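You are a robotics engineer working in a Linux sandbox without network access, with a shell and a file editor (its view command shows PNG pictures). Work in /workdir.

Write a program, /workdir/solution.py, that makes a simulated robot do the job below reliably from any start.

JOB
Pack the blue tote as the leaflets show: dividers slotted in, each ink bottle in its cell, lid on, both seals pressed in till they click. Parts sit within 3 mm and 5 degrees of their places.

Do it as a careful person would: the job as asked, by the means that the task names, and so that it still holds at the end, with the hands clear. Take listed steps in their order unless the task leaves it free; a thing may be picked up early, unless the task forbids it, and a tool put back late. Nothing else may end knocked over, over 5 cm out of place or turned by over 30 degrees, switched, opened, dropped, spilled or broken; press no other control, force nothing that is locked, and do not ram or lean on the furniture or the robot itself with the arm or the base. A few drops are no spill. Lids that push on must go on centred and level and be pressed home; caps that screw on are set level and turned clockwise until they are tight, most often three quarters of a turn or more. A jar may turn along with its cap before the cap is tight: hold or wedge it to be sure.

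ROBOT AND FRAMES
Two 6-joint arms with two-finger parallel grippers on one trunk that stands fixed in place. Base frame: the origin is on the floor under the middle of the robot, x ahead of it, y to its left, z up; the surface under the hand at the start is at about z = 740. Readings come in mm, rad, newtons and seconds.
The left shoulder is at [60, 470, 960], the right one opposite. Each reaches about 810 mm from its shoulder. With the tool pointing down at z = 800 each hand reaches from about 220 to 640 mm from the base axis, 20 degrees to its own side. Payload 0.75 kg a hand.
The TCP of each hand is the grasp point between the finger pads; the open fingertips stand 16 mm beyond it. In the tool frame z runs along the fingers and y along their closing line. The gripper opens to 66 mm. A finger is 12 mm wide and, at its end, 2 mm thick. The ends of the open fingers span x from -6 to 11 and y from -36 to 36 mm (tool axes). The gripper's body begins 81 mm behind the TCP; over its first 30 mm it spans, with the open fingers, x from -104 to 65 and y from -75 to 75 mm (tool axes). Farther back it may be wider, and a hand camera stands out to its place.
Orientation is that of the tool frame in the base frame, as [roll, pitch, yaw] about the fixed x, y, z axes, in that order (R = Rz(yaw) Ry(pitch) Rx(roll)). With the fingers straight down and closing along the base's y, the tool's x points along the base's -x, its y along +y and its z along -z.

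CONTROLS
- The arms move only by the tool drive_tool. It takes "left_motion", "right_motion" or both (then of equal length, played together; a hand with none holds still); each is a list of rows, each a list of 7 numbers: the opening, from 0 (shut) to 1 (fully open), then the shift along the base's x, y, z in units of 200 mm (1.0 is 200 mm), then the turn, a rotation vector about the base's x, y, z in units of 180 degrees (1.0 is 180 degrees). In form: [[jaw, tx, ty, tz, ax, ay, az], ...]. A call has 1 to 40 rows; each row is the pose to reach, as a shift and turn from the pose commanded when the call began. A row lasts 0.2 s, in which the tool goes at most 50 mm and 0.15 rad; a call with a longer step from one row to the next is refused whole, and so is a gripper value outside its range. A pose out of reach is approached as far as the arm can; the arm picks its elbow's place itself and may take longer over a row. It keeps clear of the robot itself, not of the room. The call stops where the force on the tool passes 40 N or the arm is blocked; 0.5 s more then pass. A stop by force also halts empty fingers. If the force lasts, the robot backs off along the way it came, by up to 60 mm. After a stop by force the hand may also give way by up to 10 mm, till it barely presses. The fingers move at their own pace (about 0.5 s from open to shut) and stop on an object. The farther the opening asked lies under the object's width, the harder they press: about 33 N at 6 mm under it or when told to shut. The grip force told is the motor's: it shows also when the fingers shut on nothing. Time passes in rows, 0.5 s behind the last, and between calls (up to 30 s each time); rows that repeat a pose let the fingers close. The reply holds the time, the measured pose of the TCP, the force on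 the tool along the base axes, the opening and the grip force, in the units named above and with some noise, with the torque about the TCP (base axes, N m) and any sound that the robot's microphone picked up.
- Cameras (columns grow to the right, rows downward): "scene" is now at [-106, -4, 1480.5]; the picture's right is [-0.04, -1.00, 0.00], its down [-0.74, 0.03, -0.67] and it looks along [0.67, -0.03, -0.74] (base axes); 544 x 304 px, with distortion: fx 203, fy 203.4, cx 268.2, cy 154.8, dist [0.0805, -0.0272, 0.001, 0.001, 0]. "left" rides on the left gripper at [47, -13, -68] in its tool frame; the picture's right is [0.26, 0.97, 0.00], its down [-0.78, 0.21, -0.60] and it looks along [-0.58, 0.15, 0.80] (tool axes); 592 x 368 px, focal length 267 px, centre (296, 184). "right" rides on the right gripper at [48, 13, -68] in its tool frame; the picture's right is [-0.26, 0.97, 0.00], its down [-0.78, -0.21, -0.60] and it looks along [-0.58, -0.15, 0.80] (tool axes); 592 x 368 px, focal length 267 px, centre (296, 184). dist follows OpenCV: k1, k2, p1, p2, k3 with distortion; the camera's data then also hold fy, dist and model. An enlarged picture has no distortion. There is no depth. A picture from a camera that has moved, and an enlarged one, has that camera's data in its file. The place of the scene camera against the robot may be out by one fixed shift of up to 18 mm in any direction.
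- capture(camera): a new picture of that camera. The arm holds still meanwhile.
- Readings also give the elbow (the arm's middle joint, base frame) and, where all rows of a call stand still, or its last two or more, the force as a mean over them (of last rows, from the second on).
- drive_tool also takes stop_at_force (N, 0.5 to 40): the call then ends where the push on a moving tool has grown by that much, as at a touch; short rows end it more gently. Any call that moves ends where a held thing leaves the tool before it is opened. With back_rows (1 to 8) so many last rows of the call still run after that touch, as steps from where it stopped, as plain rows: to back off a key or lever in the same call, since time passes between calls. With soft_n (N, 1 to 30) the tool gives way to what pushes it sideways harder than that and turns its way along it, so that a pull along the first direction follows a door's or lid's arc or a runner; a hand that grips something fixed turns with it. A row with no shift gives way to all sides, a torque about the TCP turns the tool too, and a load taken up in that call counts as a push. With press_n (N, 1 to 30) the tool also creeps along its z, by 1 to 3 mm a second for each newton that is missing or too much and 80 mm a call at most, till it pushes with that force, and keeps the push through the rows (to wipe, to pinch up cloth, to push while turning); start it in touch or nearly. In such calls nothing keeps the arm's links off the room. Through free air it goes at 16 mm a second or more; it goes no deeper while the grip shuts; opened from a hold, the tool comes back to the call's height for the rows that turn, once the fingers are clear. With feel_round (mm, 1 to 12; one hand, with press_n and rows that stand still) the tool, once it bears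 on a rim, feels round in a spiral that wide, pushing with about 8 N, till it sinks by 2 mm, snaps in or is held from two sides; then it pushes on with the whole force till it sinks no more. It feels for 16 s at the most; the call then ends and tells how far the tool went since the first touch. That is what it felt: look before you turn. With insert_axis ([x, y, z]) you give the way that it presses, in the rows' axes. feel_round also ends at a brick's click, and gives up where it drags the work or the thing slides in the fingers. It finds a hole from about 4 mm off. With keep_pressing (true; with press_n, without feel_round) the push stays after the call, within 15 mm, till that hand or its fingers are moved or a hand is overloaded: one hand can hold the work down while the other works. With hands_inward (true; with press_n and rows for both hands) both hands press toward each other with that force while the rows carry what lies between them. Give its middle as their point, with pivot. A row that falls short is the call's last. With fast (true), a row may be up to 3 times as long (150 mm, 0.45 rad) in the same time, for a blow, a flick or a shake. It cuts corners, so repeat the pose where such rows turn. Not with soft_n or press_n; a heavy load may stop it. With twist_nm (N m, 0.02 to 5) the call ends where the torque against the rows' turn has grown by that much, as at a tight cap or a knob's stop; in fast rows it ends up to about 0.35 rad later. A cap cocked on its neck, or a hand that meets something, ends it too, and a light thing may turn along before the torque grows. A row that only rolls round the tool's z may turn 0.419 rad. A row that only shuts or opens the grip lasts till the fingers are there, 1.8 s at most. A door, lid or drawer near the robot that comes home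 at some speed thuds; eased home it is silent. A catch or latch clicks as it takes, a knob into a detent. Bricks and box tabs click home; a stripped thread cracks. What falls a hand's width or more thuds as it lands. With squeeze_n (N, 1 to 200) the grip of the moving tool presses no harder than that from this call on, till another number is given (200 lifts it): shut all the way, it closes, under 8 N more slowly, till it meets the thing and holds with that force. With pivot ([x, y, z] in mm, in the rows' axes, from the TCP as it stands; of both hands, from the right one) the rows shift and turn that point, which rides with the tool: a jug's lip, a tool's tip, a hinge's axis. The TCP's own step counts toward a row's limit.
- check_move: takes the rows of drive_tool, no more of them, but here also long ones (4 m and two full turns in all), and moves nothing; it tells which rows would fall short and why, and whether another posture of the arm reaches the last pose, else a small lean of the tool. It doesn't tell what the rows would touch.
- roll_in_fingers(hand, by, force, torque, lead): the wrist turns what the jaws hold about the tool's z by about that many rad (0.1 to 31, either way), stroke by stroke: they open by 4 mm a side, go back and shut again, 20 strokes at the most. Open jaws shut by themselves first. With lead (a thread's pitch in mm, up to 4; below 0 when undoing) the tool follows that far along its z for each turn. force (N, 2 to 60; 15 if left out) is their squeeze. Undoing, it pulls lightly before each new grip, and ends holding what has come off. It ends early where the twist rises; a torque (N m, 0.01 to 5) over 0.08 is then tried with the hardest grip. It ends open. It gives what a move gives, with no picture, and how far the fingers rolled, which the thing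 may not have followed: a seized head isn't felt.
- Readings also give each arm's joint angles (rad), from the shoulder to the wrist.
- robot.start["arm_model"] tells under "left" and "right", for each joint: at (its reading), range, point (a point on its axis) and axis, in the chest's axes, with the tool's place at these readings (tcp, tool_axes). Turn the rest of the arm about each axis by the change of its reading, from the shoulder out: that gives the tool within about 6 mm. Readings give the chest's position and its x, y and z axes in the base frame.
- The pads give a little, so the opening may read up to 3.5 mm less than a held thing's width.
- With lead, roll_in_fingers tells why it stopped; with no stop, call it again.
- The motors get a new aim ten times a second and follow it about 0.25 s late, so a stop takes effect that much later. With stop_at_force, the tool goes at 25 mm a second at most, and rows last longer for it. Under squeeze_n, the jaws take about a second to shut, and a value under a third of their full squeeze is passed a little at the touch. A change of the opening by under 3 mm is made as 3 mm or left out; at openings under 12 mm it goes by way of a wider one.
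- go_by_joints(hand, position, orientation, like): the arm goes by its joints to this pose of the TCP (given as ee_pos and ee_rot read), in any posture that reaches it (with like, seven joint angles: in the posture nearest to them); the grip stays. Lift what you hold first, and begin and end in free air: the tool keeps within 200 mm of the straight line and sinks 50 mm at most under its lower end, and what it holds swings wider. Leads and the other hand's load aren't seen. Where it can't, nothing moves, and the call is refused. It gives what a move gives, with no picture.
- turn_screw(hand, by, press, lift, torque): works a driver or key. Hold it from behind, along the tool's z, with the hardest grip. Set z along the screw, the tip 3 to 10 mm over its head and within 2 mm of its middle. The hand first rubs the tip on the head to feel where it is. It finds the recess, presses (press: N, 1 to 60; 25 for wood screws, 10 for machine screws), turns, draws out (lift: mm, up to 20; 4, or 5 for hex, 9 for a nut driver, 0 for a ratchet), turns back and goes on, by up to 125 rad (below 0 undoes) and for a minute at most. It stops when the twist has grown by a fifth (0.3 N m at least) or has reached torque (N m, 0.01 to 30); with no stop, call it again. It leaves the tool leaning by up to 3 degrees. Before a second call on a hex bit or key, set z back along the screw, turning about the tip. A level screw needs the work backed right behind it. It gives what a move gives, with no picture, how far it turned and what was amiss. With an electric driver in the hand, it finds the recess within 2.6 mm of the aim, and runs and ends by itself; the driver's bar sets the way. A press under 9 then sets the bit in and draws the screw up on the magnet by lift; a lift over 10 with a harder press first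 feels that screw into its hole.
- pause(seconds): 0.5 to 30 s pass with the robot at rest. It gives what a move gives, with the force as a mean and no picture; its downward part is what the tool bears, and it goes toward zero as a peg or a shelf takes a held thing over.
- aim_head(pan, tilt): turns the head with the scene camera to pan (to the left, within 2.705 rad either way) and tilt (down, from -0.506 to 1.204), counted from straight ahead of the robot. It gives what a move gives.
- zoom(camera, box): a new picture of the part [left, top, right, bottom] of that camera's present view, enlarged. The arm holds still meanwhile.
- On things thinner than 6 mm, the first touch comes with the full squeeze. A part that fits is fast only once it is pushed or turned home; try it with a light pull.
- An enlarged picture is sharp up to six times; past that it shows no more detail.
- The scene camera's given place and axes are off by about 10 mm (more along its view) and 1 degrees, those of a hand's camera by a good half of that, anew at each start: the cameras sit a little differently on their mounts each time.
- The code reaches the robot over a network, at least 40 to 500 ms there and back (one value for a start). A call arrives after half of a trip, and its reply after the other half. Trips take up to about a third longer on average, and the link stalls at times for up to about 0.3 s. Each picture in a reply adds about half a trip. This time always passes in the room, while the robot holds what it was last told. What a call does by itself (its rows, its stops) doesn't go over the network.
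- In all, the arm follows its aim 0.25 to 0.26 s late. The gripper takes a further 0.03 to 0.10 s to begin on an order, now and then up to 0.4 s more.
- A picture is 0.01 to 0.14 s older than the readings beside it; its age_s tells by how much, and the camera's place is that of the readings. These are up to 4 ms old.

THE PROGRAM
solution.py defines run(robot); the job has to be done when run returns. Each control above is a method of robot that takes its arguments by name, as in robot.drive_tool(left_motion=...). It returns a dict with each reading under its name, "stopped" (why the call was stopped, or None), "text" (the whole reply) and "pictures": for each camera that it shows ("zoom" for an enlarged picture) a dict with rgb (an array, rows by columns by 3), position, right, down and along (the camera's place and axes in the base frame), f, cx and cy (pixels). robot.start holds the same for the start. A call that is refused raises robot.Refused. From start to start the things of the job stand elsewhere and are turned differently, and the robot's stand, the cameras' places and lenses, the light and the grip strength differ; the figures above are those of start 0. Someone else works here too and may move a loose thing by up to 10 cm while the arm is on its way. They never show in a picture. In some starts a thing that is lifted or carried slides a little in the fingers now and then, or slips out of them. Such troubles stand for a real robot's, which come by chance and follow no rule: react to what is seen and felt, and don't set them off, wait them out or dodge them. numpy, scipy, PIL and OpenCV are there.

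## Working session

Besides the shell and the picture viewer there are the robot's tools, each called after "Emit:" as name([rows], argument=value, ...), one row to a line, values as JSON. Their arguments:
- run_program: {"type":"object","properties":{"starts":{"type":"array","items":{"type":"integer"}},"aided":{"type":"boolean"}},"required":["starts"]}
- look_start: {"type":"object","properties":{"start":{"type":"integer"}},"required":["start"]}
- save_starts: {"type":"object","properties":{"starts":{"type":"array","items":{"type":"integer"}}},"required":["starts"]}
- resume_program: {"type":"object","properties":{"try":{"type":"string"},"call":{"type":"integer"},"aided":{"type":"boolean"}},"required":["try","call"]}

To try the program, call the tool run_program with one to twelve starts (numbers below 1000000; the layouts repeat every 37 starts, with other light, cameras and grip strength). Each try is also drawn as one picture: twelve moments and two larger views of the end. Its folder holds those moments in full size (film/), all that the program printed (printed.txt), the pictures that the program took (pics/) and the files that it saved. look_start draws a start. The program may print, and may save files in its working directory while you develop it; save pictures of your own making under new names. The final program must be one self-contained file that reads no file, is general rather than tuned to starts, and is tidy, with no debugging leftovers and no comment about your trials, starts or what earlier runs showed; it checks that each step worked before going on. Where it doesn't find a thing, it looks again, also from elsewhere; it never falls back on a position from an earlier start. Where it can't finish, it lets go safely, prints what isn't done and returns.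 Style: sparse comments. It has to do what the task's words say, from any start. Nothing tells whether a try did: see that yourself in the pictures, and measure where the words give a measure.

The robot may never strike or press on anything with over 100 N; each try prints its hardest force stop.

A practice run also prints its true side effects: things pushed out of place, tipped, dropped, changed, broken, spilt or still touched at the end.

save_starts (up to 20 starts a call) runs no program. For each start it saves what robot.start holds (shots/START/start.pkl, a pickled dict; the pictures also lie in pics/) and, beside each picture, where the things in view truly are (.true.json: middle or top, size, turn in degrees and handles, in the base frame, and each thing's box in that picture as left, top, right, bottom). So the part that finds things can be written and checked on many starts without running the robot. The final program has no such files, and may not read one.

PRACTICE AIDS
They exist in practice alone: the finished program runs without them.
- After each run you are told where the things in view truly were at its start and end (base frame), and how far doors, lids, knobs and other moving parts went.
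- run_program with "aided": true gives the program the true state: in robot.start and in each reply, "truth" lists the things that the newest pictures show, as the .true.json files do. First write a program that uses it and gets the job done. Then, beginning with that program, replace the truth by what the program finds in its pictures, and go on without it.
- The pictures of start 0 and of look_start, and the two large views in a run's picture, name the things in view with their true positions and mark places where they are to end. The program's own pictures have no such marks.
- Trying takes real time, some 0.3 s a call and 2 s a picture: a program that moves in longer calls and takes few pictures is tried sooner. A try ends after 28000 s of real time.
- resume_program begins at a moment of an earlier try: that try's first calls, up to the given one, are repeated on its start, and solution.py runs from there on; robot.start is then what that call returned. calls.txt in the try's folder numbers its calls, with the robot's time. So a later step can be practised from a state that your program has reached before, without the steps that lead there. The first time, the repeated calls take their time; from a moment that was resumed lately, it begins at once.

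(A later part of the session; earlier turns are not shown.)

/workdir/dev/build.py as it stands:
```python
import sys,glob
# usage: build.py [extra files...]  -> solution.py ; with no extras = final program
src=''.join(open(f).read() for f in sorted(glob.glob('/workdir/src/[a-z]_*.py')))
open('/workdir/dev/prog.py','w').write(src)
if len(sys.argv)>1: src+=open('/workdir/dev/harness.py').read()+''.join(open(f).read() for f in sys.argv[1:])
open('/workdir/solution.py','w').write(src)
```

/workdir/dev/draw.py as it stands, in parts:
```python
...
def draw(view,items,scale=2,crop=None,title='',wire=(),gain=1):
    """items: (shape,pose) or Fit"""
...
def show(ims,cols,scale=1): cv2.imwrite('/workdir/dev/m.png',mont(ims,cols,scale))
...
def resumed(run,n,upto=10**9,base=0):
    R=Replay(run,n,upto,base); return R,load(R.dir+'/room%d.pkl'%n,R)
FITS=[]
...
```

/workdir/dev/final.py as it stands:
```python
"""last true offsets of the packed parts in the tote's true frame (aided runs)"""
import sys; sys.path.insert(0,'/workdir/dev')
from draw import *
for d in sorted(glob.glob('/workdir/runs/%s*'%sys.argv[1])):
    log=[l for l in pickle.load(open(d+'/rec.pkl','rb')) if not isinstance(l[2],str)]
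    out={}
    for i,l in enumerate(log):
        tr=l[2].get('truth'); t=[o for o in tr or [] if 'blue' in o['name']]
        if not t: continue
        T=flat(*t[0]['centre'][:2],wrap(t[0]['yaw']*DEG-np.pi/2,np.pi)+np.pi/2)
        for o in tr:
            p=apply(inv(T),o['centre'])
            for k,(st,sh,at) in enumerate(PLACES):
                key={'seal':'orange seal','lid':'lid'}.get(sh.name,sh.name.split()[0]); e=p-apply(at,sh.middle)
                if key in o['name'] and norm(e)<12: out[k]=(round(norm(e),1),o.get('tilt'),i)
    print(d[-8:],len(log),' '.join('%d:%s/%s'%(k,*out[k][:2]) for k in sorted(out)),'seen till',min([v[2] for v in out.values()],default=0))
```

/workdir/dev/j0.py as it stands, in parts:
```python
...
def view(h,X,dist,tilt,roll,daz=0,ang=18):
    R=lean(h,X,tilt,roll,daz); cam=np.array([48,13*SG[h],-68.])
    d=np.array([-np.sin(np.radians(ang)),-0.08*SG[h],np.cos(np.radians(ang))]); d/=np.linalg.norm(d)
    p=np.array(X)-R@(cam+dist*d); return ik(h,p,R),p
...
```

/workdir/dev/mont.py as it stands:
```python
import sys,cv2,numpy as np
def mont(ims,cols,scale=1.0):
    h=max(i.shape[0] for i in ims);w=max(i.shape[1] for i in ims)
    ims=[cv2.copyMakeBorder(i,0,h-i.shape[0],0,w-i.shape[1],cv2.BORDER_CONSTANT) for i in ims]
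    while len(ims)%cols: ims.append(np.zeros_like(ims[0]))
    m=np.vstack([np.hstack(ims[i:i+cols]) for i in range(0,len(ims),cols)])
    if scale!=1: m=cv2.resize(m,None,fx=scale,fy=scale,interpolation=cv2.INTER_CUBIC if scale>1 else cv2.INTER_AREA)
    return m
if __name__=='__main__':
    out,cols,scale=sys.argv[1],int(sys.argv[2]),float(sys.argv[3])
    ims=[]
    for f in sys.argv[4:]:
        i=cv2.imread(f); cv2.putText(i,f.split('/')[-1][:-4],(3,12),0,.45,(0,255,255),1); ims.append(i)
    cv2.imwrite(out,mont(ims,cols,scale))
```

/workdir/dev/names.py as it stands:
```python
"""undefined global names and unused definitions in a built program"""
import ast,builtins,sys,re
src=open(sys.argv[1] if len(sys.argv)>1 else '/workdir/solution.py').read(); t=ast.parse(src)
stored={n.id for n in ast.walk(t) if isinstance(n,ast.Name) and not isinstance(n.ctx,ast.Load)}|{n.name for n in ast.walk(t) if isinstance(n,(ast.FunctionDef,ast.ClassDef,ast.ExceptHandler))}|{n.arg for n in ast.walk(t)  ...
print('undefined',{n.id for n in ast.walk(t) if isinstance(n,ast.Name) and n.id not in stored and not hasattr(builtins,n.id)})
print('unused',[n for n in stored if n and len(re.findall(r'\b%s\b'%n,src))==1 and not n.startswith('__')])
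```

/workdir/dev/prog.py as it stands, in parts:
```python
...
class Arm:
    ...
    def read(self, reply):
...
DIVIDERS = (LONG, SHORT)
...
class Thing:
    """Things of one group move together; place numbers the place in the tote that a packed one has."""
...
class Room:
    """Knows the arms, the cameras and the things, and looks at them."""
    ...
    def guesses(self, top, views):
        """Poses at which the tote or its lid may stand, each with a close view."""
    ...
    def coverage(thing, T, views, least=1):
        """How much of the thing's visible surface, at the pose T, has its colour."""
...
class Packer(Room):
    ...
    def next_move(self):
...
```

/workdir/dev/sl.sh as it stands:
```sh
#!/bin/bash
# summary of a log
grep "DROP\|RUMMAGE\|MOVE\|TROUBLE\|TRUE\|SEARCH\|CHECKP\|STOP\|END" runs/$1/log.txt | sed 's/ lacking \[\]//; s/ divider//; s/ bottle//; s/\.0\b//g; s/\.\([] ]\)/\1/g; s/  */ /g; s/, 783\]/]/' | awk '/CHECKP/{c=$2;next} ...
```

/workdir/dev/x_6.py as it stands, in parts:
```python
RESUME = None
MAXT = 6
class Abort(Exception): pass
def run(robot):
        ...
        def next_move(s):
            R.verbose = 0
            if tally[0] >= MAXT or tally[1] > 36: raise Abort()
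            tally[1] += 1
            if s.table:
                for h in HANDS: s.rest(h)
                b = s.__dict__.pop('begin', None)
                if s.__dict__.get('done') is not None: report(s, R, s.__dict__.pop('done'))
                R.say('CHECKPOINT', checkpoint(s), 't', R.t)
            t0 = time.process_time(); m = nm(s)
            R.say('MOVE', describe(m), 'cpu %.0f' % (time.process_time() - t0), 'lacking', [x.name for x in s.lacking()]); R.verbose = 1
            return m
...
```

```bash
cd /workdir; sed -i 's/^MAXT = 6/MAXT = 12/; s/tally\[1\] > 36/tally[1] > 50/' dev/x_6.py; python dev/build.py dev/x_common.py dev/x_spy.py dev/x_6.py; python dev/names.py; python -c "print([(s,s%37) for s in range(440,477)])"
```

```text
undefined set()
unused ['copyreg', 'cube', 'persistent_id', 'persistent_load', 'compare', 'rc']
[(440, 33), (441, 34), (442, 35), (443, 36), (444, 0), (445, 1), (446, 2), (447, 3), (448, 4), (449, 5), (450, 6), (451, 7), (452, 8), (453, 9), (454, 10), (455, 11), (456, 12), (457, 13), (458, 14), (459, 15), (460, 16), (461, 17), (462, 18), (463, 19), (464, 20), (465, 21), (466, 22), (467, 23), (468, 24), (469, 25), (470, 26), (471, 27), (472, 28), (473, 29), (474, 30), (475, 31), (476, 32)]
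```

Emit:
run_program(starts=[442,446,447,449,450,452,454,456,458,463,465,475], aided=true)

```text
start 442: the program ran to its end; ended at 1684 s after 1139 calls; force stops 0; side effects: none; picture: runs/040_start442/film.png
truly, at the start (base frame, mm): blue tote middle [521.0, 45.0, 783.0], turned -86.0 degrees; long divider middle [401.0, 50.0, 774.0], turned -90.0 degrees; short divider middle [365.0, 128.0, 774.0], turned -90.0 degrees; short divider middle [365.0, -28.0, 774.0], turned -90.0 degrees; short divider middle [329.0, 128.0, 774.0], turned -90.0 degrees; red ink bottle middle [630.0, 423.0, 776.0], turned 100.0 degrees; black ink bottle middle [380.0, 260.0, 776.0], turned -53.0 degrees; yellow ink bottle middle [667.0, 103.0, 776.0], turned 66.0 degrees; green ink bottle middle [537.0, 499.0, 776.0], turned -91.0 degrees; green ink bottle middle [496.0, 264.0, 776.0], turned 45.0 degrees; yellow ink bottle middle [498.0, 397.0, 776.0], turned 142.0 degrees; black ink bottle middle [665.0, 218.0, 776.0], turned -67.0 degrees; red ink bottle middle [629.0, 318.0, 776.0], turned 127.0 degrees; grey tote lid middle [519.0, -378.0, 757.0], turned -127.0 degrees; orange seal middle [485.0, -168.0, 749.0], turned 85.0 degrees; orange seal middle [282.0, -48.0, 749.0], turned 83.0 degrees
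truly, at the end (base frame, mm): blue tote middle [496.0, 64.0, 783.0], turned -89.0 degrees; grey tote lid middle [495.0, 63.0, 837.0], turned -89.0 degrees; orange seal middle [499.0, -83.0, 830.0], turned -68.0 degrees; orange seal middle [492.0, 211.0, 830.0], turned 60.0 degrees; seal holder middle [365.0, -155.0, 751.0], turned -90.0 degrees
trying again: the arm was stopped
trying again: the red bottle is not where it was
trying again: the arm was stopped
undone 0

start 446: the program ran to its end; ended at 1890 s after 1015 calls; force stops 0; side effects: none; picture: runs/040_start446/film.png
truly, at the start (base frame, mm): blue tote middle [540.0, 50.0, 783.0], turned -90.0 degrees; long divider middle [423.0, 57.0, 774.0], turned -96.0 degrees; short divider middle [395.0, 139.0, 774.0], turned -96.0 degrees; short divider middle [378.0, -16.0, 774.0], turned -96.0 degrees; short divider middle [360.0, 143.0, 774.0], turned -96.0 degrees; red ink bottle middle [605.0, 393.0, 776.0], turned 12.0 degrees; black ink bottle middle [339.0, 277.0, 776.0], turned -81.0 degrees; yellow ink bottle middle [657.0, 276.0, 776.0], turned 145.0 degrees; green ink bottle middle [561.0, 259.0, 776.0], turned -88.0 degrees; green ink bottle middle [661.0, 179.0, 776.0], turned 138.0 degrees; yellow ink bottle middle [422.0, 431.0, 776.0], turned 41.0 degrees; black ink bottle middle [526.0, 503.0, 776.0], turned 18.0 degrees; red ink bottle middle [508.0, 341.0, 776.0], turned -87.0 degrees; grey tote lid middle [499.0, -338.0, 757.0], turned -146.0 degrees; orange seal middle [289.0, 79.0, 749.0], turned 2.0 degrees; orange seal middle [543.0, -157.0, 749.0], turned 151.0 degrees
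truly, at the end (base frame, mm): blue tote middle [531.0, 60.0, 783.0], turned -98.0 degrees; grey tote lid middle [531.0, 60.0, 837.0], turned 82.0 degrees; orange seal middle [552.0, 206.0, 830.0], turned 118.0 degrees; orange seal middle [509.0, -85.0, 830.0], turned 138.0 degrees; seal holder middle [365.0, -155.0, 751.0], turned -90.0 degrees
undone 0

start 447: the program ran to its end; ended at 827 s after 457 calls; force stops 0; side effects: none; picture: runs/040_start447/film.png
truly, at the start (base frame, mm): blue tote middle [483.0, 61.0, 783.0], turned -93.0 degrees; long divider middle [354.0, 44.0, 774.0], turned -93.0 degrees; short divider middle [322.0, 124.0, 774.0], turned -93.0 degrees; short divider middle [315.0, -32.0, 774.0], turned -93.0 degrees; short divider middle [286.0, 126.0, 774.0], turned -93.0 degrees; red ink bottle middle [303.0, 257.0, 776.0], turned -96.0 degrees; black ink bottle middle [445.0, 382.0, 776.0], turned -103.0 degrees; yellow ink bottle middle [632.0, 202.0, 776.0], turned 176.0 degrees; green ink bottle middle [318.0, 463.0, 776.0], turned 171.0 degrees; green ink bottle middle [476.0, 493.0, 776.0], turned 122.0 degrees; yellow ink bottle middle [537.0, 272.0, 776.0], turned 96.0 degrees; black ink bottle middle [574.0, 351.0, 776.0], turned -75.0 degrees; red ink bottle middle [565.0, 503.0, 776.0], turned -18.0 degrees; grey tote lid middle [449.0, -331.0, 757.0], turned 2.0 degrees; orange seal middle [513.0, -147.0, 749.0], turned -47.0 degrees; orange seal middle [435.0, -190.0, 749.0], turned 122.0 degrees
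truly, at the end (base frame, mm): blue tote middle [466.0, 83.0, 783.0], turned -98.0 degrees; long divider middle [466.0, 83.0, 770.0], turned -98.0 degrees; short divider middle [320.0, 124.0, 774.0], turned -93.0 degrees; short divider middle [466.0, 83.0, 770.0], turned -8.0 degrees; short divider middle [476.0, 146.0, 770.0], turned -8.0 degrees; red ink bottle middle [303.0, 257.0, 776.0], turned -96.0 degrees; black ink bottle middle [445.0, 382.0, 776.0], turned -103.0 degrees; yellow ink bottle middle [632.0, 202.0, 776.0], turned 176.0 degrees; green ink bottle middle [318.0, 463.0, 776.0], turned 171.0 degrees; green ink bottle middle [476.0, 493.0, 776.0], turned 122.0 degrees; yellow ink bottle middle [537.0, 272.0, 776.0], turned 96.0 degrees; black ink bottle middle [574.0, 351.0, 776.0], turned -75.0 degrees; red ink bottle middle [565.0, 503.0, 776.0], turned -18.0 degrees; grey tote lid middle [449.0, -331.0, 757.0], turned 2.0 degrees; orange seal middle [513.0, -147.0, 749.0], turned -47.0 degrees; orange seal middle [435.0, -190.0, 749.0], turned 122.0 degrees
trying again: the short divider is not between the fingers
trying again: the short divider is not between the fingers
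trying again: the short divider is not between the fingers
trying again: the short divider is not between the fingers
trying again: the short divider is not between the fingers
trying again: the short divider is not between the fingers
trying again: the short divider is not between the fingers
trying again: the short divider is not between the fingers
stopped: the short divider could not be handled
undone 12

start 449: the program ran to its end; ended at 1376 s after 899 calls; force stops 0; side effects: none; picture: runs/040_start449/film.png
truly, at the start (base frame, mm): blue tote middle [511.0, -43.0, 783.0], turned -89.0 degrees; long divider middle [386.0, -22.0, 774.0], turned -85.0 degrees; short divider middle [343.0, 52.0, 774.0], turned -85.0 degrees; short divider middle [358.0, -103.0, 774.0], turned -85.0 degrees; short divider middle [308.0, 49.0, 774.0], turned -85.0 degrees; red ink bottle middle [464.0, 226.0, 776.0], turned -149.0 degrees; black ink bottle middle [311.0, 352.0, 776.0], turned 63.0 degrees; yellow ink bottle middle [667.0, 107.0, 776.0], turned 34.0 degrees; green ink bottle middle [348.0, 218.0, 776.0], turned -51.0 degrees; green ink bottle middle [522.0, 418.0, 776.0], turned -2.0 degrees; yellow ink bottle middle [393.0, 322.0, 776.0], turned 180.0 degrees; black ink bottle middle [557.0, 311.0, 776.0], turned 63.0 degrees; red ink bottle middle [611.0, 198.0, 776.0], turned 92.0 degrees; grey tote lid middle [457.0, -412.0, 757.0], turned 9.0 degrees; orange seal middle [499.0, -259.0, 749.0], turned -40.0 degrees; orange seal middle [323.0, -286.0, 749.0], turned 5.0 degrees
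truly, at the end (base frame, mm): blue tote middle [485.0, 39.0, 783.0], turned -90.0 degrees; grey tote lid middle [485.0, 40.0, 837.0], turned -90.0 degrees; orange seal middle [484.0, -108.0, 830.0], turned -73.0 degrees; orange seal middle [485.0, 186.0, 830.0], turned 77.0 degrees; seal holder middle [365.0, -255.0, 751.0], turned -90.0 degrees
undone 0

start 450: the program ran to its end; ended at 1423 s after 922 calls; force stops 0; side effects: none; picture: runs/040_start450/film.png
truly, at the start (base frame, mm): blue tote middle [528.0, -9.0, 783.0], turned 91.0 degrees; long divider middle [355.0, -8.0, 774.0], turned -92.0 degrees; short divider middle [322.0, 72.0, 774.0], turned -92.0 degrees; short divider middle [315.0, -84.0, 774.0], turned -92.0 degrees; short divider middle [286.0, 73.0, 774.0], turned -92.0 degrees; red ink bottle middle [592.0, 207.0, 776.0], turned -50.0 degrees; black ink bottle middle [422.0, 235.0, 776.0], turned 96.0 degrees; yellow ink bottle middle [510.0, 196.0, 776.0], turned -90.0 degrees; green ink bottle middle [597.0, 303.0, 776.0], turned -153.0 degrees; green ink bottle middle [595.0, 399.0, 776.0], turned 83.0 degrees; yellow ink bottle middle [503.0, 443.0, 776.0], turned -77.0 degrees; black ink bottle middle [340.0, 217.0, 776.0], turned -90.0 degrees; red ink bottle middle [367.0, 316.0, 776.0], turned -66.0 degrees; grey tote lid middle [444.0, -360.0, 757.0], turned 177.0 degrees; orange seal middle [517.0, -226.0, 749.0], turned -173.0 degrees; divider rack middle [319.0, -6.0, 751.0], turned -92.0 degrees
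truly, at the end (base frame, mm): blue tote middle [458.0, 14.0, 783.0], turned 89.0 degrees; grey tote lid middle [458.0, 14.0, 837.0], turned 89.0 degrees; orange seal middle [461.0, 161.0, 830.0], turned 35.0 degrees; orange seal middle [455.0, -133.0, 830.0], turned -63.0 degrees; seal holder middle [315.0, -205.0, 751.0], turned -90.0 degrees
undone 0

start 452: the program ran to its end; ended at 1829 s after 1140 calls; force stops 0; side effects: none; picture: runs/040_start452/film.png
truly, at the start (base frame, mm): blue tote middle [535.0, -85.0, 783.0], turned -84.0 degrees; long divider middle [411.0, -61.0, 774.0], turned -90.0 degrees; short divider middle [374.0, 17.0, 774.0], turned -90.0 degrees; short divider middle [375.0, -139.0, 774.0], turned -90.0 degrees; short divider middle [338.0, 17.0, 774.0], turned -90.0 degrees; red ink bottle middle [431.0, 185.0, 776.0], turned 125.0 degrees; black ink bottle middle [533.0, 210.0, 776.0], turned -75.0 degrees; yellow ink bottle middle [646.0, 150.0, 776.0], turned -158.0 degrees; green ink bottle middle [320.0, 144.0, 776.0], turned -141.0 degrees; green ink bottle middle [542.0, 351.0, 776.0], turned 23.0 degrees; yellow ink bottle middle [310.0, 264.0, 776.0], turned -111.0 degrees; black ink bottle middle [412.0, 367.0, 776.0], turned 72.0 degrees; red ink bottle middle [632.0, 345.0, 776.0], turned 55.0 degrees; grey tote lid middle [464.0, -432.0, 757.0], turned -9.0 degrees; orange seal middle [352.0, -299.0, 749.0], turned 150.0 degrees; orange seal middle [451.0, -305.0, 749.0], turned 4.0 degrees
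truly, at the end (base frame, mm): blue tote middle [506.0, -21.0, 783.0], turned -91.0 degrees; long divider middle [505.0, -20.0, 770.0], turned -91.0 degrees; short divider middle [505.0, -84.0, 770.0], turned 179.0 degrees; short divider middle [506.0, -21.0, 770.0], turned -1.0 degrees; short divider middle [506.0, 44.0, 770.0], turned 179.0 degrees; red ink bottle middle [536.0, -117.0, 780.0], turned 35.0 degrees; black ink bottle middle [474.0, 13.0, 780.0], turned -61.0 degrees; yellow ink bottle middle [539.0, 11.0, 780.0], turned -174.0 degrees; green ink bottle middle [540.0, 76.0, 780.0], turned -42.0 degrees; black ink bottle middle [538.0, -52.0, 780.0], turned 164.0 degrees; red ink bottle middle [474.0, 77.0, 780.0], turned 100.0 degrees; grey tote lid middle [506.0, -21.0, 837.0], turned -91.0 degrees; orange seal middle [508.0, 127.0, 831.0], turned -160.0 degrees; orange seal middle [504.0, -168.0, 830.0], turned -77.0 degrees; seal holder middle [365.0, -255.0, 751.0], turned -90.0 degrees
trying again: the arm was stopped
trying again: the seal does not go in
undone 0

start 454: the program ran to its end; ended at 1699 s after 1141 calls; force stops 0; side effects: none; picture: runs/040_start454/film.png
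truly, at the start (base frame, mm): blue tote middle [522.0, -148.0, 783.0], turned -98.0 degrees; long divider middle [382.0, -140.0, 774.0], turned -92.0 degrees; short divider middle [349.0, -61.0, 774.0], turned -92.0 degrees; short divider middle [344.0, -217.0, 774.0], turned -92.0 degrees; short divider middle [313.0, -60.0, 774.0], turned -92.0 degrees; red ink bottle middle [573.0, 298.0, 776.0], turned -37.0 degrees; black ink bottle middle [339.0, 68.0, 776.0], turned 2.0 degrees; yellow ink bottle middle [594.0, 79.0, 776.0], turned 9.0 degrees; green ink bottle middle [424.0, 223.0, 776.0], turned -75.0 degrees; green ink bottle middle [538.0, 174.0, 776.0], turned -33.0 degrees; yellow ink bottle middle [335.0, 190.0, 776.0], turned -112.0 degrees; black ink bottle middle [645.0, 167.0, 776.0], turned 52.0 degrees; red ink bottle middle [508.0, 79.0, 776.0], turned 150.0 degrees; grey tote lid middle [493.0, -599.0, 757.0], turned 11.0 degrees; orange seal middle [629.0, -392.0, 749.0], turned -82.0 degrees; orange seal middle [673.0, -141.0, 749.0], turned 84.0 degrees
truly, at the end (base frame, mm): blue tote middle [533.0, -202.0, 783.0], turned -98.0 degrees; long divider middle [533.0, -201.0, 770.0], turned -98.0 degrees; red ink bottle middle [552.0, -306.0, 780.0], turned 1.0 degrees; green ink bottle middle [486.0, -297.0, 780.0], turned -27.0 degrees; grey tote lid middle [534.0, -203.0, 837.0], turned -98.0 degrees; orange seal middle [513.0, -347.0, 830.0], turned -85.0 degrees; orange seal middle [673.0, -141.0, 749.0], turned 84.0 degrees; seal holder middle [365.0, -355.0, 751.0], turned -90.0 degrees; leaflet middle [807.0, -419.0, 873.0], turned -90.0 degrees
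stopped: no seal is in sight and reach
undone 1

start 456: the program ran to its end; ended at 1860 s after 1022 calls; force stops 0; side effects: none; picture: runs/040_start456/film.png
truly, at the start (base frame, mm): blue tote middle [532.0, -106.0, 783.0], turned 100.0 degrees; long divider middle [401.0, -50.0, 774.0], turned -90.0 degrees; short divider middle [365.0, 28.0, 774.0], turned -90.0 degrees; short divider middle [365.0, -128.0, 774.0], turned -90.0 degrees; short divider middle [329.0, 28.0, 774.0], turned -90.0 degrees; red ink bottle middle [521.0, 313.0, 776.0], turned -130.0 degrees; black ink bottle middle [324.0, 257.0, 776.0], turned 78.0 degrees; yellow ink bottle middle [654.0, 158.0, 776.0], turned 97.0 degrees; green ink bottle middle [332.0, 370.0, 776.0], turned 67.0 degrees; green ink bottle middle [460.0, 122.0, 776.0], turned -95.0 degrees; yellow ink bottle middle [423.0, 361.0, 776.0], turned 25.0 degrees; black ink bottle middle [614.0, 342.0, 776.0], turned -128.0 degrees; red ink bottle middle [376.0, 180.0, 776.0], turned 98.0 degrees; grey tote lid middle [510.0, -442.0, 757.0], turned 159.0 degrees; orange seal middle [288.0, -26.0, 749.0], turned -148.0 degrees; orange seal middle [302.0, -280.0, 749.0], turned 111.0 degrees
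truly, at the end (base frame, mm): blue tote middle [513.0, 126.0, 783.0], turned 83.0 degrees; grey tote lid middle [513.0, 127.0, 837.0], turned -97.0 degrees; orange seal middle [531.0, 272.0, 830.0], turned 84.0 degrees; orange seal middle [494.0, -20.0, 830.0], turned -105.0 degrees; seal holder middle [365.0, -255.0, 751.0], turned -90.0 degrees
undone 0

start 458: the program ran to its end; ended at 1447 s after 937 calls; force stops 0; side effects: none; picture: runs/040_start458/film.png
truly, at the start (base frame, mm): blue tote middle [529.0, -151.0, 783.0], turned 99.0 degrees; long divider middle [372.0, -61.0, 774.0], turned -89.0 degrees; short divider middle [334.0, 16.0, 774.0], turned -89.0 degrees; short divider middle [337.0, -140.0, 774.0], turned -89.0 degrees; short divider middle [298.0, 15.0, 774.0], turned -89.0 degrees; red ink bottle middle [403.0, 444.0, 776.0], turned -7.0 degrees; black ink bottle middle [295.0, 169.0, 776.0], turned 85.0 degrees; yellow ink bottle middle [459.0, 224.0, 776.0], turned 108.0 degrees; green ink bottle middle [373.0, 300.0, 776.0], turned 173.0 degrees; green ink bottle middle [516.0, 344.0, 776.0], turned -33.0 degrees; yellow ink bottle middle [297.0, 255.0, 776.0], turned 91.0 degrees; black ink bottle middle [485.0, 83.0, 776.0], turned -25.0 degrees; red ink bottle middle [387.0, 146.0, 776.0], turned -86.0 degrees; grey tote lid middle [461.0, -488.0, 757.0], turned -165.0 degrees; orange seal middle [352.0, -307.0, 749.0], turned -51.0 degrees; orange seal middle [302.0, -325.0, 749.0], turned -169.0 degrees
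truly, at the end (base frame, mm): blue tote middle [489.0, 38.0, 783.0], turned 82.0 degrees; grey tote lid middle [490.0, 38.0, 837.0], turned 81.0 degrees; orange seal middle [468.0, -108.0, 830.0], turned -85.0 degrees; orange seal middle [511.0, 183.0, 830.0], turned 84.0 degrees; seal holder middle [315.0, -255.0, 751.0], turned -90.0 degrees; leaflet middle [701.0, 256.0, 873.0], turned -89.0 degrees
trying again: the arm was stopped
undone 0

start 463: the program ran to its end; ended at 1519 s after 1029 calls; force stops 0; side effects: none; picture: runs/040_start463/film.png
truly, at the start (base frame, mm): blue tote middle [535.0, 6.0, 783.0], turned -100.0 degrees; long divider middle [386.0, 66.0, 774.0], turned -93.0 degrees; short divider middle [355.0, 146.0, 774.0], turned -93.0 degrees; short divider middle [346.0, -10.0, 774.0], turned -93.0 degrees; short divider middle [319.0, 148.0, 774.0], turned -93.0 degrees; red ink bottle middle [525.0, 392.0, 776.0], turned -82.0 degrees; black ink bottle middle [324.0, 301.0, 776.0], turned 57.0 degrees; yellow ink bottle middle [523.0, 472.0, 776.0], turned 16.0 degrees; green ink bottle middle [444.0, 331.0, 776.0], turned -45.0 degrees; green ink bottle middle [660.0, 263.0, 776.0], turned 50.0 degrees; yellow ink bottle middle [348.0, 423.0, 776.0], turned -168.0 degrees; black ink bottle middle [459.0, 226.0, 776.0], turned 19.0 degrees; red ink bottle middle [436.0, 450.0, 776.0], turned 114.0 degrees; grey tote lid middle [524.0, -376.0, 757.0], turned 178.0 degrees; orange seal middle [375.0, -207.0, 749.0], turned 147.0 degrees; orange seal middle [308.0, -272.0, 749.0], turned -3.0 degrees
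truly, at the end (base frame, mm): blue tote middle [494.0, 42.0, 783.0], turned -98.0 degrees; grey tote lid middle [493.0, 41.0, 837.0], turned -98.0 degrees; orange seal middle [514.0, 187.0, 830.0], turned 35.0 degrees; orange seal middle [474.0, -104.0, 830.0], turned -70.0 degrees; seal holder middle [366.0, -154.0, 751.0], turned -90.0 degrees
trying again: the red bottle is not where it was
undone 0

start 465: the program ran to its end; ended at 1562 s after 1012 calls; force stops 0; side effects: none; picture: runs/040_start465/film.png
truly, at the start (base frame, mm): blue tote middle [499.0, 41.0, 783.0], turned -91.0 degrees; long divider middle [361.0, 67.0, 774.0], turned -91.0 degrees; short divider middle [326.0, 145.0, 774.0], turned -91.0 degrees; short divider middle [323.0, -11.0, 774.0], turned -91.0 degrees; short divider middle [290.0, 146.0, 774.0], turned -91.0 degrees; red ink bottle middle [474.0, 296.0, 776.0], turned 50.0 degrees; black ink bottle middle [288.0, 285.0, 776.0], turned -89.0 degrees; yellow ink bottle middle [611.0, 285.0, 776.0], turned -86.0 degrees; green ink bottle middle [456.0, 397.0, 776.0], turned -4.0 degrees; green ink bottle middle [396.0, 483.0, 776.0], turned -167.0 degrees; yellow ink bottle middle [354.0, 387.0, 776.0], turned -100.0 degrees; black ink bottle middle [614.0, 406.0, 776.0], turned -70.0 degrees; red ink bottle middle [369.0, 304.0, 776.0], turned 157.0 degrees; grey tote lid middle [466.0, -376.0, 757.0], turned 92.0 degrees; orange seal middle [286.0, -123.0, 749.0], turned -22.0 degrees; orange seal middle [293.0, -243.0, 749.0], turned -10.0 degrees
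truly, at the end (base frame, mm): blue tote middle [472.0, 99.0, 783.0], turned -98.0 degrees; grey tote lid middle [472.0, 100.0, 837.0], turned -98.0 degrees; orange seal middle [491.0, 245.0, 830.0], turned -122.0 degrees; orange seal middle [453.0, -46.0, 830.0], turned -70.0 degrees; seal holder middle [315.0, -155.0, 751.0], turned -90.0 degrees
trying again: the tote is not where it was
undone 0

start 475: the program ran to its end; ended at 2556 s after 1642 calls; force stops 0; side effects: none; picture: runs/040_start475/film.png
truly, at the start (base frame, mm): blue tote middle [577.0, -2.0, 783.0], turned -93.0 degrees; long divider middle [442.0, 26.0, 774.0], turned -87.0 degrees; short divider middle [402.0, 101.0, 774.0], turned -87.0 degrees; short divider middle [411.0, -54.0, 774.0], turned -87.0 degrees; short divider middle [366.0, 99.0, 774.0], turned -87.0 degrees; red ink bottle middle [613.0, 298.0, 776.0], turned 28.0 degrees; black ink bottle middle [572.0, 389.0, 776.0], turned 106.0 degrees; yellow ink bottle middle [671.0, 218.0, 776.0], turned -173.0 degrees; green ink bottle middle [448.0, 451.0, 776.0], turned -122.0 degrees; green ink bottle middle [520.0, 240.0, 776.0], turned 143.0 degrees; yellow ink bottle middle [400.0, 356.0, 776.0], turned -142.0 degrees; black ink bottle middle [694.0, 363.0, 776.0], turned 86.0 degrees; red ink bottle middle [391.0, 231.0, 776.0], turned 102.0 degrees; grey tote lid middle [541.0, -441.0, 757.0], turned -28.0 degrees; orange seal middle [411.0, -179.0, 749.0], turned 152.0 degrees; orange seal middle [379.0, -268.0, 749.0], turned 107.0 degrees
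truly, at the end (base frame, mm): blue tote middle [549.0, -172.0, 783.0], turned -90.0 degrees; long divider middle [549.0, -172.0, 770.0], turned -90.0 degrees; short divider middle [549.0, -108.0, 770.0], turned -180.0 degrees; short divider middle [550.0, -236.0, 770.0], turned -180.0 degrees; short divider middle [549.0, -172.0, 770.0], turned -180.0 degrees; red ink bottle middle [515.0, -74.0, 780.0], turned 77.0 degrees; black ink bottle middle [516.0, -141.0, 780.0], turned 106.0 degrees; yellow ink bottle middle [517.0, -205.0, 780.0], turned -157.0 degrees; green ink bottle middle [582.0, -74.0, 780.0], turned -4.0 degrees; green ink bottle middle [517.0, -269.0, 780.0], turned -69.0 degrees; yellow ink bottle middle [583.0, -139.0, 780.0], turned -98.0 degrees; black ink bottle middle [582.0, -204.0, 780.0], turned 12.0 degrees; red ink bottle middle [582.0, -269.0, 780.0], turned -4.0 degrees; grey tote lid middle [550.0, -173.0, 837.0], turned 90.0 degrees; orange seal middle [549.0, -319.0, 830.0], turned -66.0 degrees; orange seal middle [549.0, -25.0, 830.0], turned 178.0 degrees
trying again: the arm was stopped
trying again: the hand was stopped
undone 0
```

```bash
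cd /workdir; python dev/final.py 040; echo; dev/sl.sh 040_start447 | cut -c1-200 | tail -40; grep -n -B14 -m2 "not between" runs/040_start447/log.txt | cut -c1-200
```

```text
start442 1139 0:0.0/0 1:0.0/0 2:1.0/0 3:1.1/0 4:1.1/0 5:0.7/0 6:0.7/0 7:0.5/0 8:0.7/0 9:1.8/0 10:1.0/0 11:0.8/0 12:1.4/0 13:1.4/0 14:0.4/0 seen till 1004
start446 1015 0:1.0/0 1:0.0/0 2:0.4/0 3:1.1/0 4:1.1/0 5:1.1/0 6:1.4/0 7:0.5/0 8:2.0/0 9:2.8/0 10:1.4/0 11:2.2/0 12:0.0/0 13:0.7/0 14:1.6/0 seen till 873
start447 457 0:0.0/0 1:0.0/0 2:1.2/0 seen till 456
start449 899 0:0.0/0 1:0.0/0 2:0.0/0 3:0.0/0 4:0.8/0 5:0.8/0 6:1.5/0 7:1.2/0 8:0.6/0 9:1.2/0 10:1.6/0 11:0.8/0 12:1.0/0 13:0.0/0 14:1.0/0 seen till 761
start450 922 0:1.0/0 1:1.0/0 2:0.1/0 3:0.9/0 4:0.4/0 5:0.4/0 6:0.5/0 7:0.5/0 8:0.5/0 9:0.6/0 10:0.4/0 11:1.2/0 12:0.0/0 13:0.4/0 14:0.4/0 seen till 759
start452 1140 0:1.4/0 1:0.0/0 2:1.5/0 3:1.0/0 4:1.1/0 5:0.8/0 6:0.6/0 7:0.6/0 8:1.6/0 9:1.5/0 10:1.4/0 11:1.5/0 12:0.0/0 13:1.5/0 14:0.6/0 seen till 911
start454 1141 0:1.0/0 1:0.0/0 2:1.0/0 3:0.0/0 4:0.8/0 5:4.2/0 6:0.6/0 7:1.5/0 8:0.6/0 9:1.2/0 10:3.9/0 11:0.8/0 12:1.4/0 14:0.7/0 seen till 929
start456 1022 0:0.0/0 1:1.0/0 2:1.2/0 3:1.1/0 4:0.7/0 5:1.6/0 6:1.1/0 7:0.7/0 8:1.3/0 9:0.8/0 10:1.6/0 11:0.8/0 12:1.0/0 13:0.1/0 14:1.1/0 seen till 855
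start458 937 0:1.0/0 1:0.0/0 2:1.2/0 3:0.4/0 4:0.5/0 5:1.1/0 6:1.4/0 7:1.4/0 8:1.5/0 9:0.5/0 10:1.7/0 11:1.2/0 12:1.0/0 13:1.6/0 14:0.7/0 seen till 802
start463 1029 0:1.0/0 1:1.0/0 2:0.4/0 3:1.0/0 4:0.7/0 5:0.7/0 6:1.0/0 7:0.7/0 8:0.5/0 9:1.3/0 10:1.6/0 11:0.8/0 12:1.4/0 13:0.7/0 14:0.6/0 seen till 892
start465 1012 0:0.0/0 1:0.0/0 2:0.5/0 3:0.5/0 4:1.1/0 5:1.3/0 6:0.4/0 7:1.2/0 8:0.9/0 9:1.5/0 10:0.9/0 11:1.5/0 12:1.0/0 13:1.5/0 14:1.6/0 seen till 885
start475 1642 0:0.0/0 1:0.0/0 2:0.0/0 3:1.0/0 4:1.6/0 5:0.8/0 6:1.8/0 7:1.2/0 8:0.6/0 9:1.2/0 10:0.8/0 11:2.1/0 12:1.4/0 13:0.0/0 14:1.0/0 seen till 1627


43 SEARCH ['short'] -> []
43 MOVE left tote [485 59]->[470 80] place None cost 0.3 tilt 9,9 cpu 15 => [-4 1 0] tilt 0 yaw 0 tote [466, 81] -98
104 MOVE left long [360 43]->[468 79] place 0 cost 0.5 tilt 2,0 cpu 1 => [ 1.1 -0.9 0 ] tilt 0 yaw 0 tote [465, 81] -98
162 MOVE left short [278 -30]->[477 143] place 2 cost 0.2 tilt 9,9 cpu 1
162 TROUBLE the short is not between the fingers
184 MOVE left short [287 126]->[477 143] place 2 cost 0.2 tilt 9,9 cpu 1 => [ 0.6 -0 0 ] tilt 0 yaw 0 tote [466, 81] -98
234 MOVE left short [278 -30]->[468 80] place 1 cost 0.4 tilt 9,9 cpu 2
234 TROUBLE the short is not between the fingers
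257 MOVE left short [315 -33]->[468 80] place 1 cost 0.4 tilt 9,9 cpu 1 => [-0 0 0] tilt 0 yaw 0 tote [466, 83] -98
307 MOVE left short [278 -30]->[459 18] place 3 cost 1.8 tilt 18,18 cpu 1
307 TROUBLE the short is not between the fingers
331 MOVE left short [278 -30]->[459 18] place 3 cost 1.6 tilt 9,9 cpu 1
331 TROUBLE the short is not between the fingers
355 MOVE left short [277 -29]->[459 18] place 3 cost 1.3 tilt 9,9 cpu 1
355 TROUBLE the short is not between the fingers
380 MOVE left short [278 -28]->[459 18] place 3 cost 1.5 tilt 9,9 cpu 1
380 TROUBLE the short is not between the fingers
404 MOVE left short [278 -29]->[459 18] place 3 cost 1.6 tilt 9,9 cpu 1
404 TROUBLE the short is not between the fingers
426 MOVE left short [278 -30]->[459 18] place 3 cost 1.4 tilt 9,9 cpu 1
426 TROUBLE the short is not between the fingers
451 MOVE left short [278 -30]->[459 18] place 3 cost 1.5 tilt 9,9 cpu 1
451 STOPPED the short could not be handled "solution.py", line 2222, in run
451 END 12 823.5 cpu 46.150051523
49-   grip 23.7 true[ 1.1 -0.8 30. ] tilt0
50-   withdraw true[ 1.1 -0.8 30. ] tilt0
51-   TRUE long divider [ 1.1 -0.9  0. ] tilt 0 yaw 0.0 tote [465.0, 81.0, 783.0] -98.0
52-CHECKPOINT 162 t 315.8
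53-   fit26 tote s n[338] s1.00 d[-0.  -0.1 -0.1  0.   0.  -0. ] sd[0.2 0.5 0.6 0.1 0.1 0.1]
54-   fit27 tote l n[317] s1.00 d[-0.5  0.2  0.3  0.1  0.1 -0. ] sd[0.4 0.3 0.5 0.2 0.1 0.1]
55-   fit28 tote r n[291] s0.86 d[-1.5  0.9 -2.5  0.   0.2  0.2] sd[0.6 0.2 0.5 0.2 0.1 0.1]
56-   fit29 long d s+l+r n[78, 95, 99] s0.78 d[-0.   0.4  0.1 -0.   0.1  0.1] sd[0.2 0.1 0.2 0.2 0.1 0.1]
57-   fit30 long d s+l+r n[79, 99, 100] s0.80 d[-0.1  0.4  0.1 -0.   0.2  0.1] sd[0.2 0.1 0.2 0.3 0.2 0.1]
58-MOVE left short divider [278. -30.]->[477. 143.] place 2 cost 0.2 tilt 9,9 cpu 1 lacking []
59-   fit31 rack l n[54] s0.96 d[-1.   0.2 -0.2 -0.   0.  -0.1] sd[0.4 0.3 0.3 0.1 0.1 0.1]
60-   fit32 rack l n[37] s0.97 d[ 1.4  0.4  0.6  0.  -0.1  0.1] sd[0.3 0.3 0.3 0.1 0.1 0.1]
61-   grip 24.1 true[ 1.1 -0.8 30. ] tilt0
62-   grip 0.0 
63:TROUBLE the short divider is not between the fingers
--
99-   grip 23.7 true[64.6  0.7 30. ] tilt0
100-   withdraw true[64.6  0.7 30. ] tilt0
101-   TRUE short divider [ 0.6 -0.   0. ] tilt 0 yaw 0.0 tote [466.0, 81.0, 783.0] -98.0
102-CHECKPOINT 234 t 442.1
103-   fit53 tote s n[338] s1.00 d[ 0.  0. -0. -0.  0. -0.] sd[0.2 0.5 0.6 0.1 0.1 0.1]
104-   fit54 tote l n[323] s1.00 d[-0.3  0.4  0.2  0.1  0.1 -0. ] sd[0.4 0.3 0.5 0.2 0.1 0.1]
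105-   fit55 tote r n[291] s0.86 d[-1.6  1.  -2.6  0.   0.2  0.2] sd[0.6 0.2 0.5 0.2 0.1 0.1]
106-   fit56 short  s+l+r n[51, 51, 44] s0.79 d[-2.9 -0.1  0.6 -0.  -0.1 -0. ] sd[0.2 0.1 0.1 0.2 0.1 0.1]
107-   fit57 short  s+l+r n[55, 42, 40] s0.72 d[-0.1  0.2  0.8  0.5 -0.1  0.2] sd[0.2 0.1 0.1 0.3 0.2 0.1]
108-MOVE left short divider [278. -30.]->[468.  80.] place 1 cost 0.4 tilt 9,9 cpu 2 lacking []
109-   fit58 rack l n[54] s0.96 d[ 0.5  0.1  0.1  0.  -0.   0. ] sd[0.4 0.3 0.3 0.1 0.1 0.1]
110-   fit59 rack l n[49] s1.00 d[-0.   0.   0.6  0.  -0.  -0. ] sd[0.4 0.2 0.3 0.1 0.1 0.1]
111-   grip 23.7 true[64.6  0.8 30. ] tilt0
112-   grip 0.0 
113:TROUBLE the short divider is not between the fingers
```

```bash
cd /workdir; dev/sl.sh 040_start454 | cut -c1-170 | grep -v TRUE | tail -50
```

```text
42 SEARCH ['short'] -> []
42 MOVE right long [ 382 -138]->[ 518 -146] place 0 cost 0.2 tilt 9,8 cpu 23 => [-0 0 0] tilt 0 yaw 0 tote [522, -148] -98
125 MOVE right short [310 -58]->[ 510 -210] place 3 cost 0.2 tilt 8,9 cpu 8 => [-0.5 -1 0 ] tilt 0 yaw 0 tote [522, -148] -98
175 MOVE right short [345 -56]->[ 518 -146] place 1 cost 0.5 tilt 18,17 cpu 9 => [ 0 -0 0] tilt 0 yaw 0 tote [521, -148] -98
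226 MOVE right short [ 339 -216]->[526 -83] place 2 cost 1.4 tilt 9,8 cpu 9 => [-0.5 0.8 0 ] tilt 0 yaw 0 tote [521, -148] -98
278 MOVE left green [535 175]->[510 260] place None cost 4.6 tilt 9,8 cpu 2 => [ 5 -2 -0.3] tilt 0 yaw -26 tote [521, -148] -98
307 MOVE left yellow [591 81]->[610 240] place None cost 5.2 tilt 31,30 cpu 3 => [ 2 0 -0.3] tilt 0 yaw 17 tote [521, -148] -98
342 MOVE left red [506 81]->[450 300] place None cost 4.8 tilt 17,17 cpu 3 => [ 5 -2 -0.3] tilt 0 yaw -7 tote [521, -148] -98
380 MOVE right tote [ 517 -147]->[480 40] place None cost 1.1 tilt 8,9 cpu 2 => [ 1 -1 0] tilt 0 yaw 0 tote [481, 39] -90
416 MOVE left black [337 71]->[446 73] place 9 cost 0.1 tilt 9,8 cpu 1 => [-1 -0.5 -0.3] tilt 0 yaw 31 tote [481, 39] -90
469 MOVE left yellow [610 240]->[511 73] place 6 cost 0.3 tilt 24,23 cpu 2 => [-0 -0.5 -0.3] tilt 0 yaw -7 tote [481, 39] -90
532 MOVE left red [452 299]->[446 137] place 11 cost 0.3 tilt 0,0 cpu 1 => [-1.5 -1.5 -0.3] tilt 0 yaw -30 tote [481, 39] -90
579 TROUBLE audit red True
579 MOVE left red [448 136]->[446 137] place 11 cost 0.6 tilt 0,0 cpu 1 => [-0.5 -0.5 -0.3] tilt 0 yaw -30 tote [481, 39] -90
631 MOVE left green [422 225]->[511 137] place 4 cost 0.5 tilt 17,17 cpu 1 => [-0.5 -0.5 -0.3] tilt 0 yaw -14 tote [481, 39] -90
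687 MOVE left yellow [332 192]->[446 9] place 7 cost 0.6 tilt 17,16 cpu 1 => [ 0 -1.5 -0.3] tilt 0 yaw 8 tote [481, 39] -90
748 MOVE left black [642 168]->[511 9] place 8 cost 1 tilt 31,30 cpu 1 => [ 0 -0.5 -0.3] tilt 0 yaw 36 tote [481, 39] -90
797 MOVE left red [571 299]->[511 -56] place 10 cost 1.7 tilt 40,39 cpu 1 => [ 0.5 0.5 -0.3] tilt 0 yaw 8 tote [481, 39] -90
845 MOVE left green [513 260]->[446 -56] place 5 cost 2.7 tilt 39,40 cpu 1 => [-0.5 -0.5 -0.3] tilt 0 yaw -19 tote [481, 39] -90
905 MOVE right lid [ 490 -600]->[479 41] place 12 cost 2 tilt 36,35 cpu 3 => [ 0 -1 0] tilt 0 yaw 0 tote [481, 39] -90
961 MOVE right seal [ 626 -376]->[ 479 -106] place 14 cost 2.6 tilt 15,74 cpu 1 => [ 0 -1 0] tilt 0 yaw 13 tote [481, 39] -90
1011 MOVE right lid [479 41]->[ 480 -120] place None cost 1.8 tilt 35,36 cpu 2 => [-1 -1 0] tilt 0 yaw 0 tote [485, -122] -90
1046 MOVE right lid [ 481 -121]->[490 -60] place None cost 1 tilt 17,18 cpu 2 => [0.9 1.1 0 ] tilt 0 yaw 0 tote [498, -66] -98
1078 MOVE right lid [493 -63]->[ 530 -200] place None cost 0.5 tilt 17,18 cpu 1 => [-0.9 -1.1 0 ] tilt 0 yaw 0 tote [533, -202] -98
1109 SEARCH ['seal'] -> []
1109 SEARCH [] -> []
1109 SEARCH ['seal'] -> []
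1109 STOPPED no seal is in sight and reach n
1109 END 1 1699.1 cpu 127.311416956
```

```bash
cd /workdir; python dev/build.py >/dev/null; ls runs/040_start447/*.pkl | head -30 | xargs -n1 basename | tr '\n' ' '; cat > /tmp/t10.py <<'E'
exec(open('/workdir/dev/draw.py').read())
R,room=resumed('040_start447',43)
ex=Room.examine; ims=[]
def examine(s,shape,guesses,view,mm,deg):
    n=len(FITS); r=ex(s,shape,guesses,view,mm,deg)
    if shape in DIVIDERS:
        f=FITS[-1]; t=Thing(shape,f.pose)
        txt='%s %s %s cov %.2f'%(view.camera,guesses[0][:2,3].round(),[('%.2f'%g.share,g.count) for g in FITS[n:]],s.coverage(t,f.pose,[view])); print(txt,[x[0] for x in r])
        ims.append(draw(view,[f],1.5 if view.camera=='scene' else 1.3,(480,330),title=txt))
    return r
Room.examine=examine
try: room.next_move()
except End as e: print('end',e)
show(ims,3)
E
python /tmp/t10.py
```

```text
rec.pkl room104.pkl room162.pkl room184.pkl room234.pkl room257.pkl room307.pkl room331.pkl room355.pkl room380.pkl room404.pkl room426.pkl room43.pkl room451.pkl scene [360.  43.] [('0.74', 99), ('0.79', 106)] cov 0.90 [np.float32(1.6887419)]
scene [329. 123.] [('0.44', 39)] cov 0.87 []
scene [320. -33.] [('0.37', 30)] cov 0.96 []
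scene [293. 125.] [('0.69', 59), ('0.81', 69)] cov 0.88 [np.float32(1.6923909)]
scene [284. -31.] [('0.53', 41), ('0.52', 40)] cov 0.98 [np.float32(1.5014118)]
left [329. 123.] [('0.00', 0)] cov nan []
left [320. -33.] [('0.00', 0)] cov nan []
right [329. 123.] [('0.00', 0)] cov nan []
right [320. -33.] [('0.91', 31), ('0.88', 29)] cov 1.00 [np.float32(1.8778144)]
```

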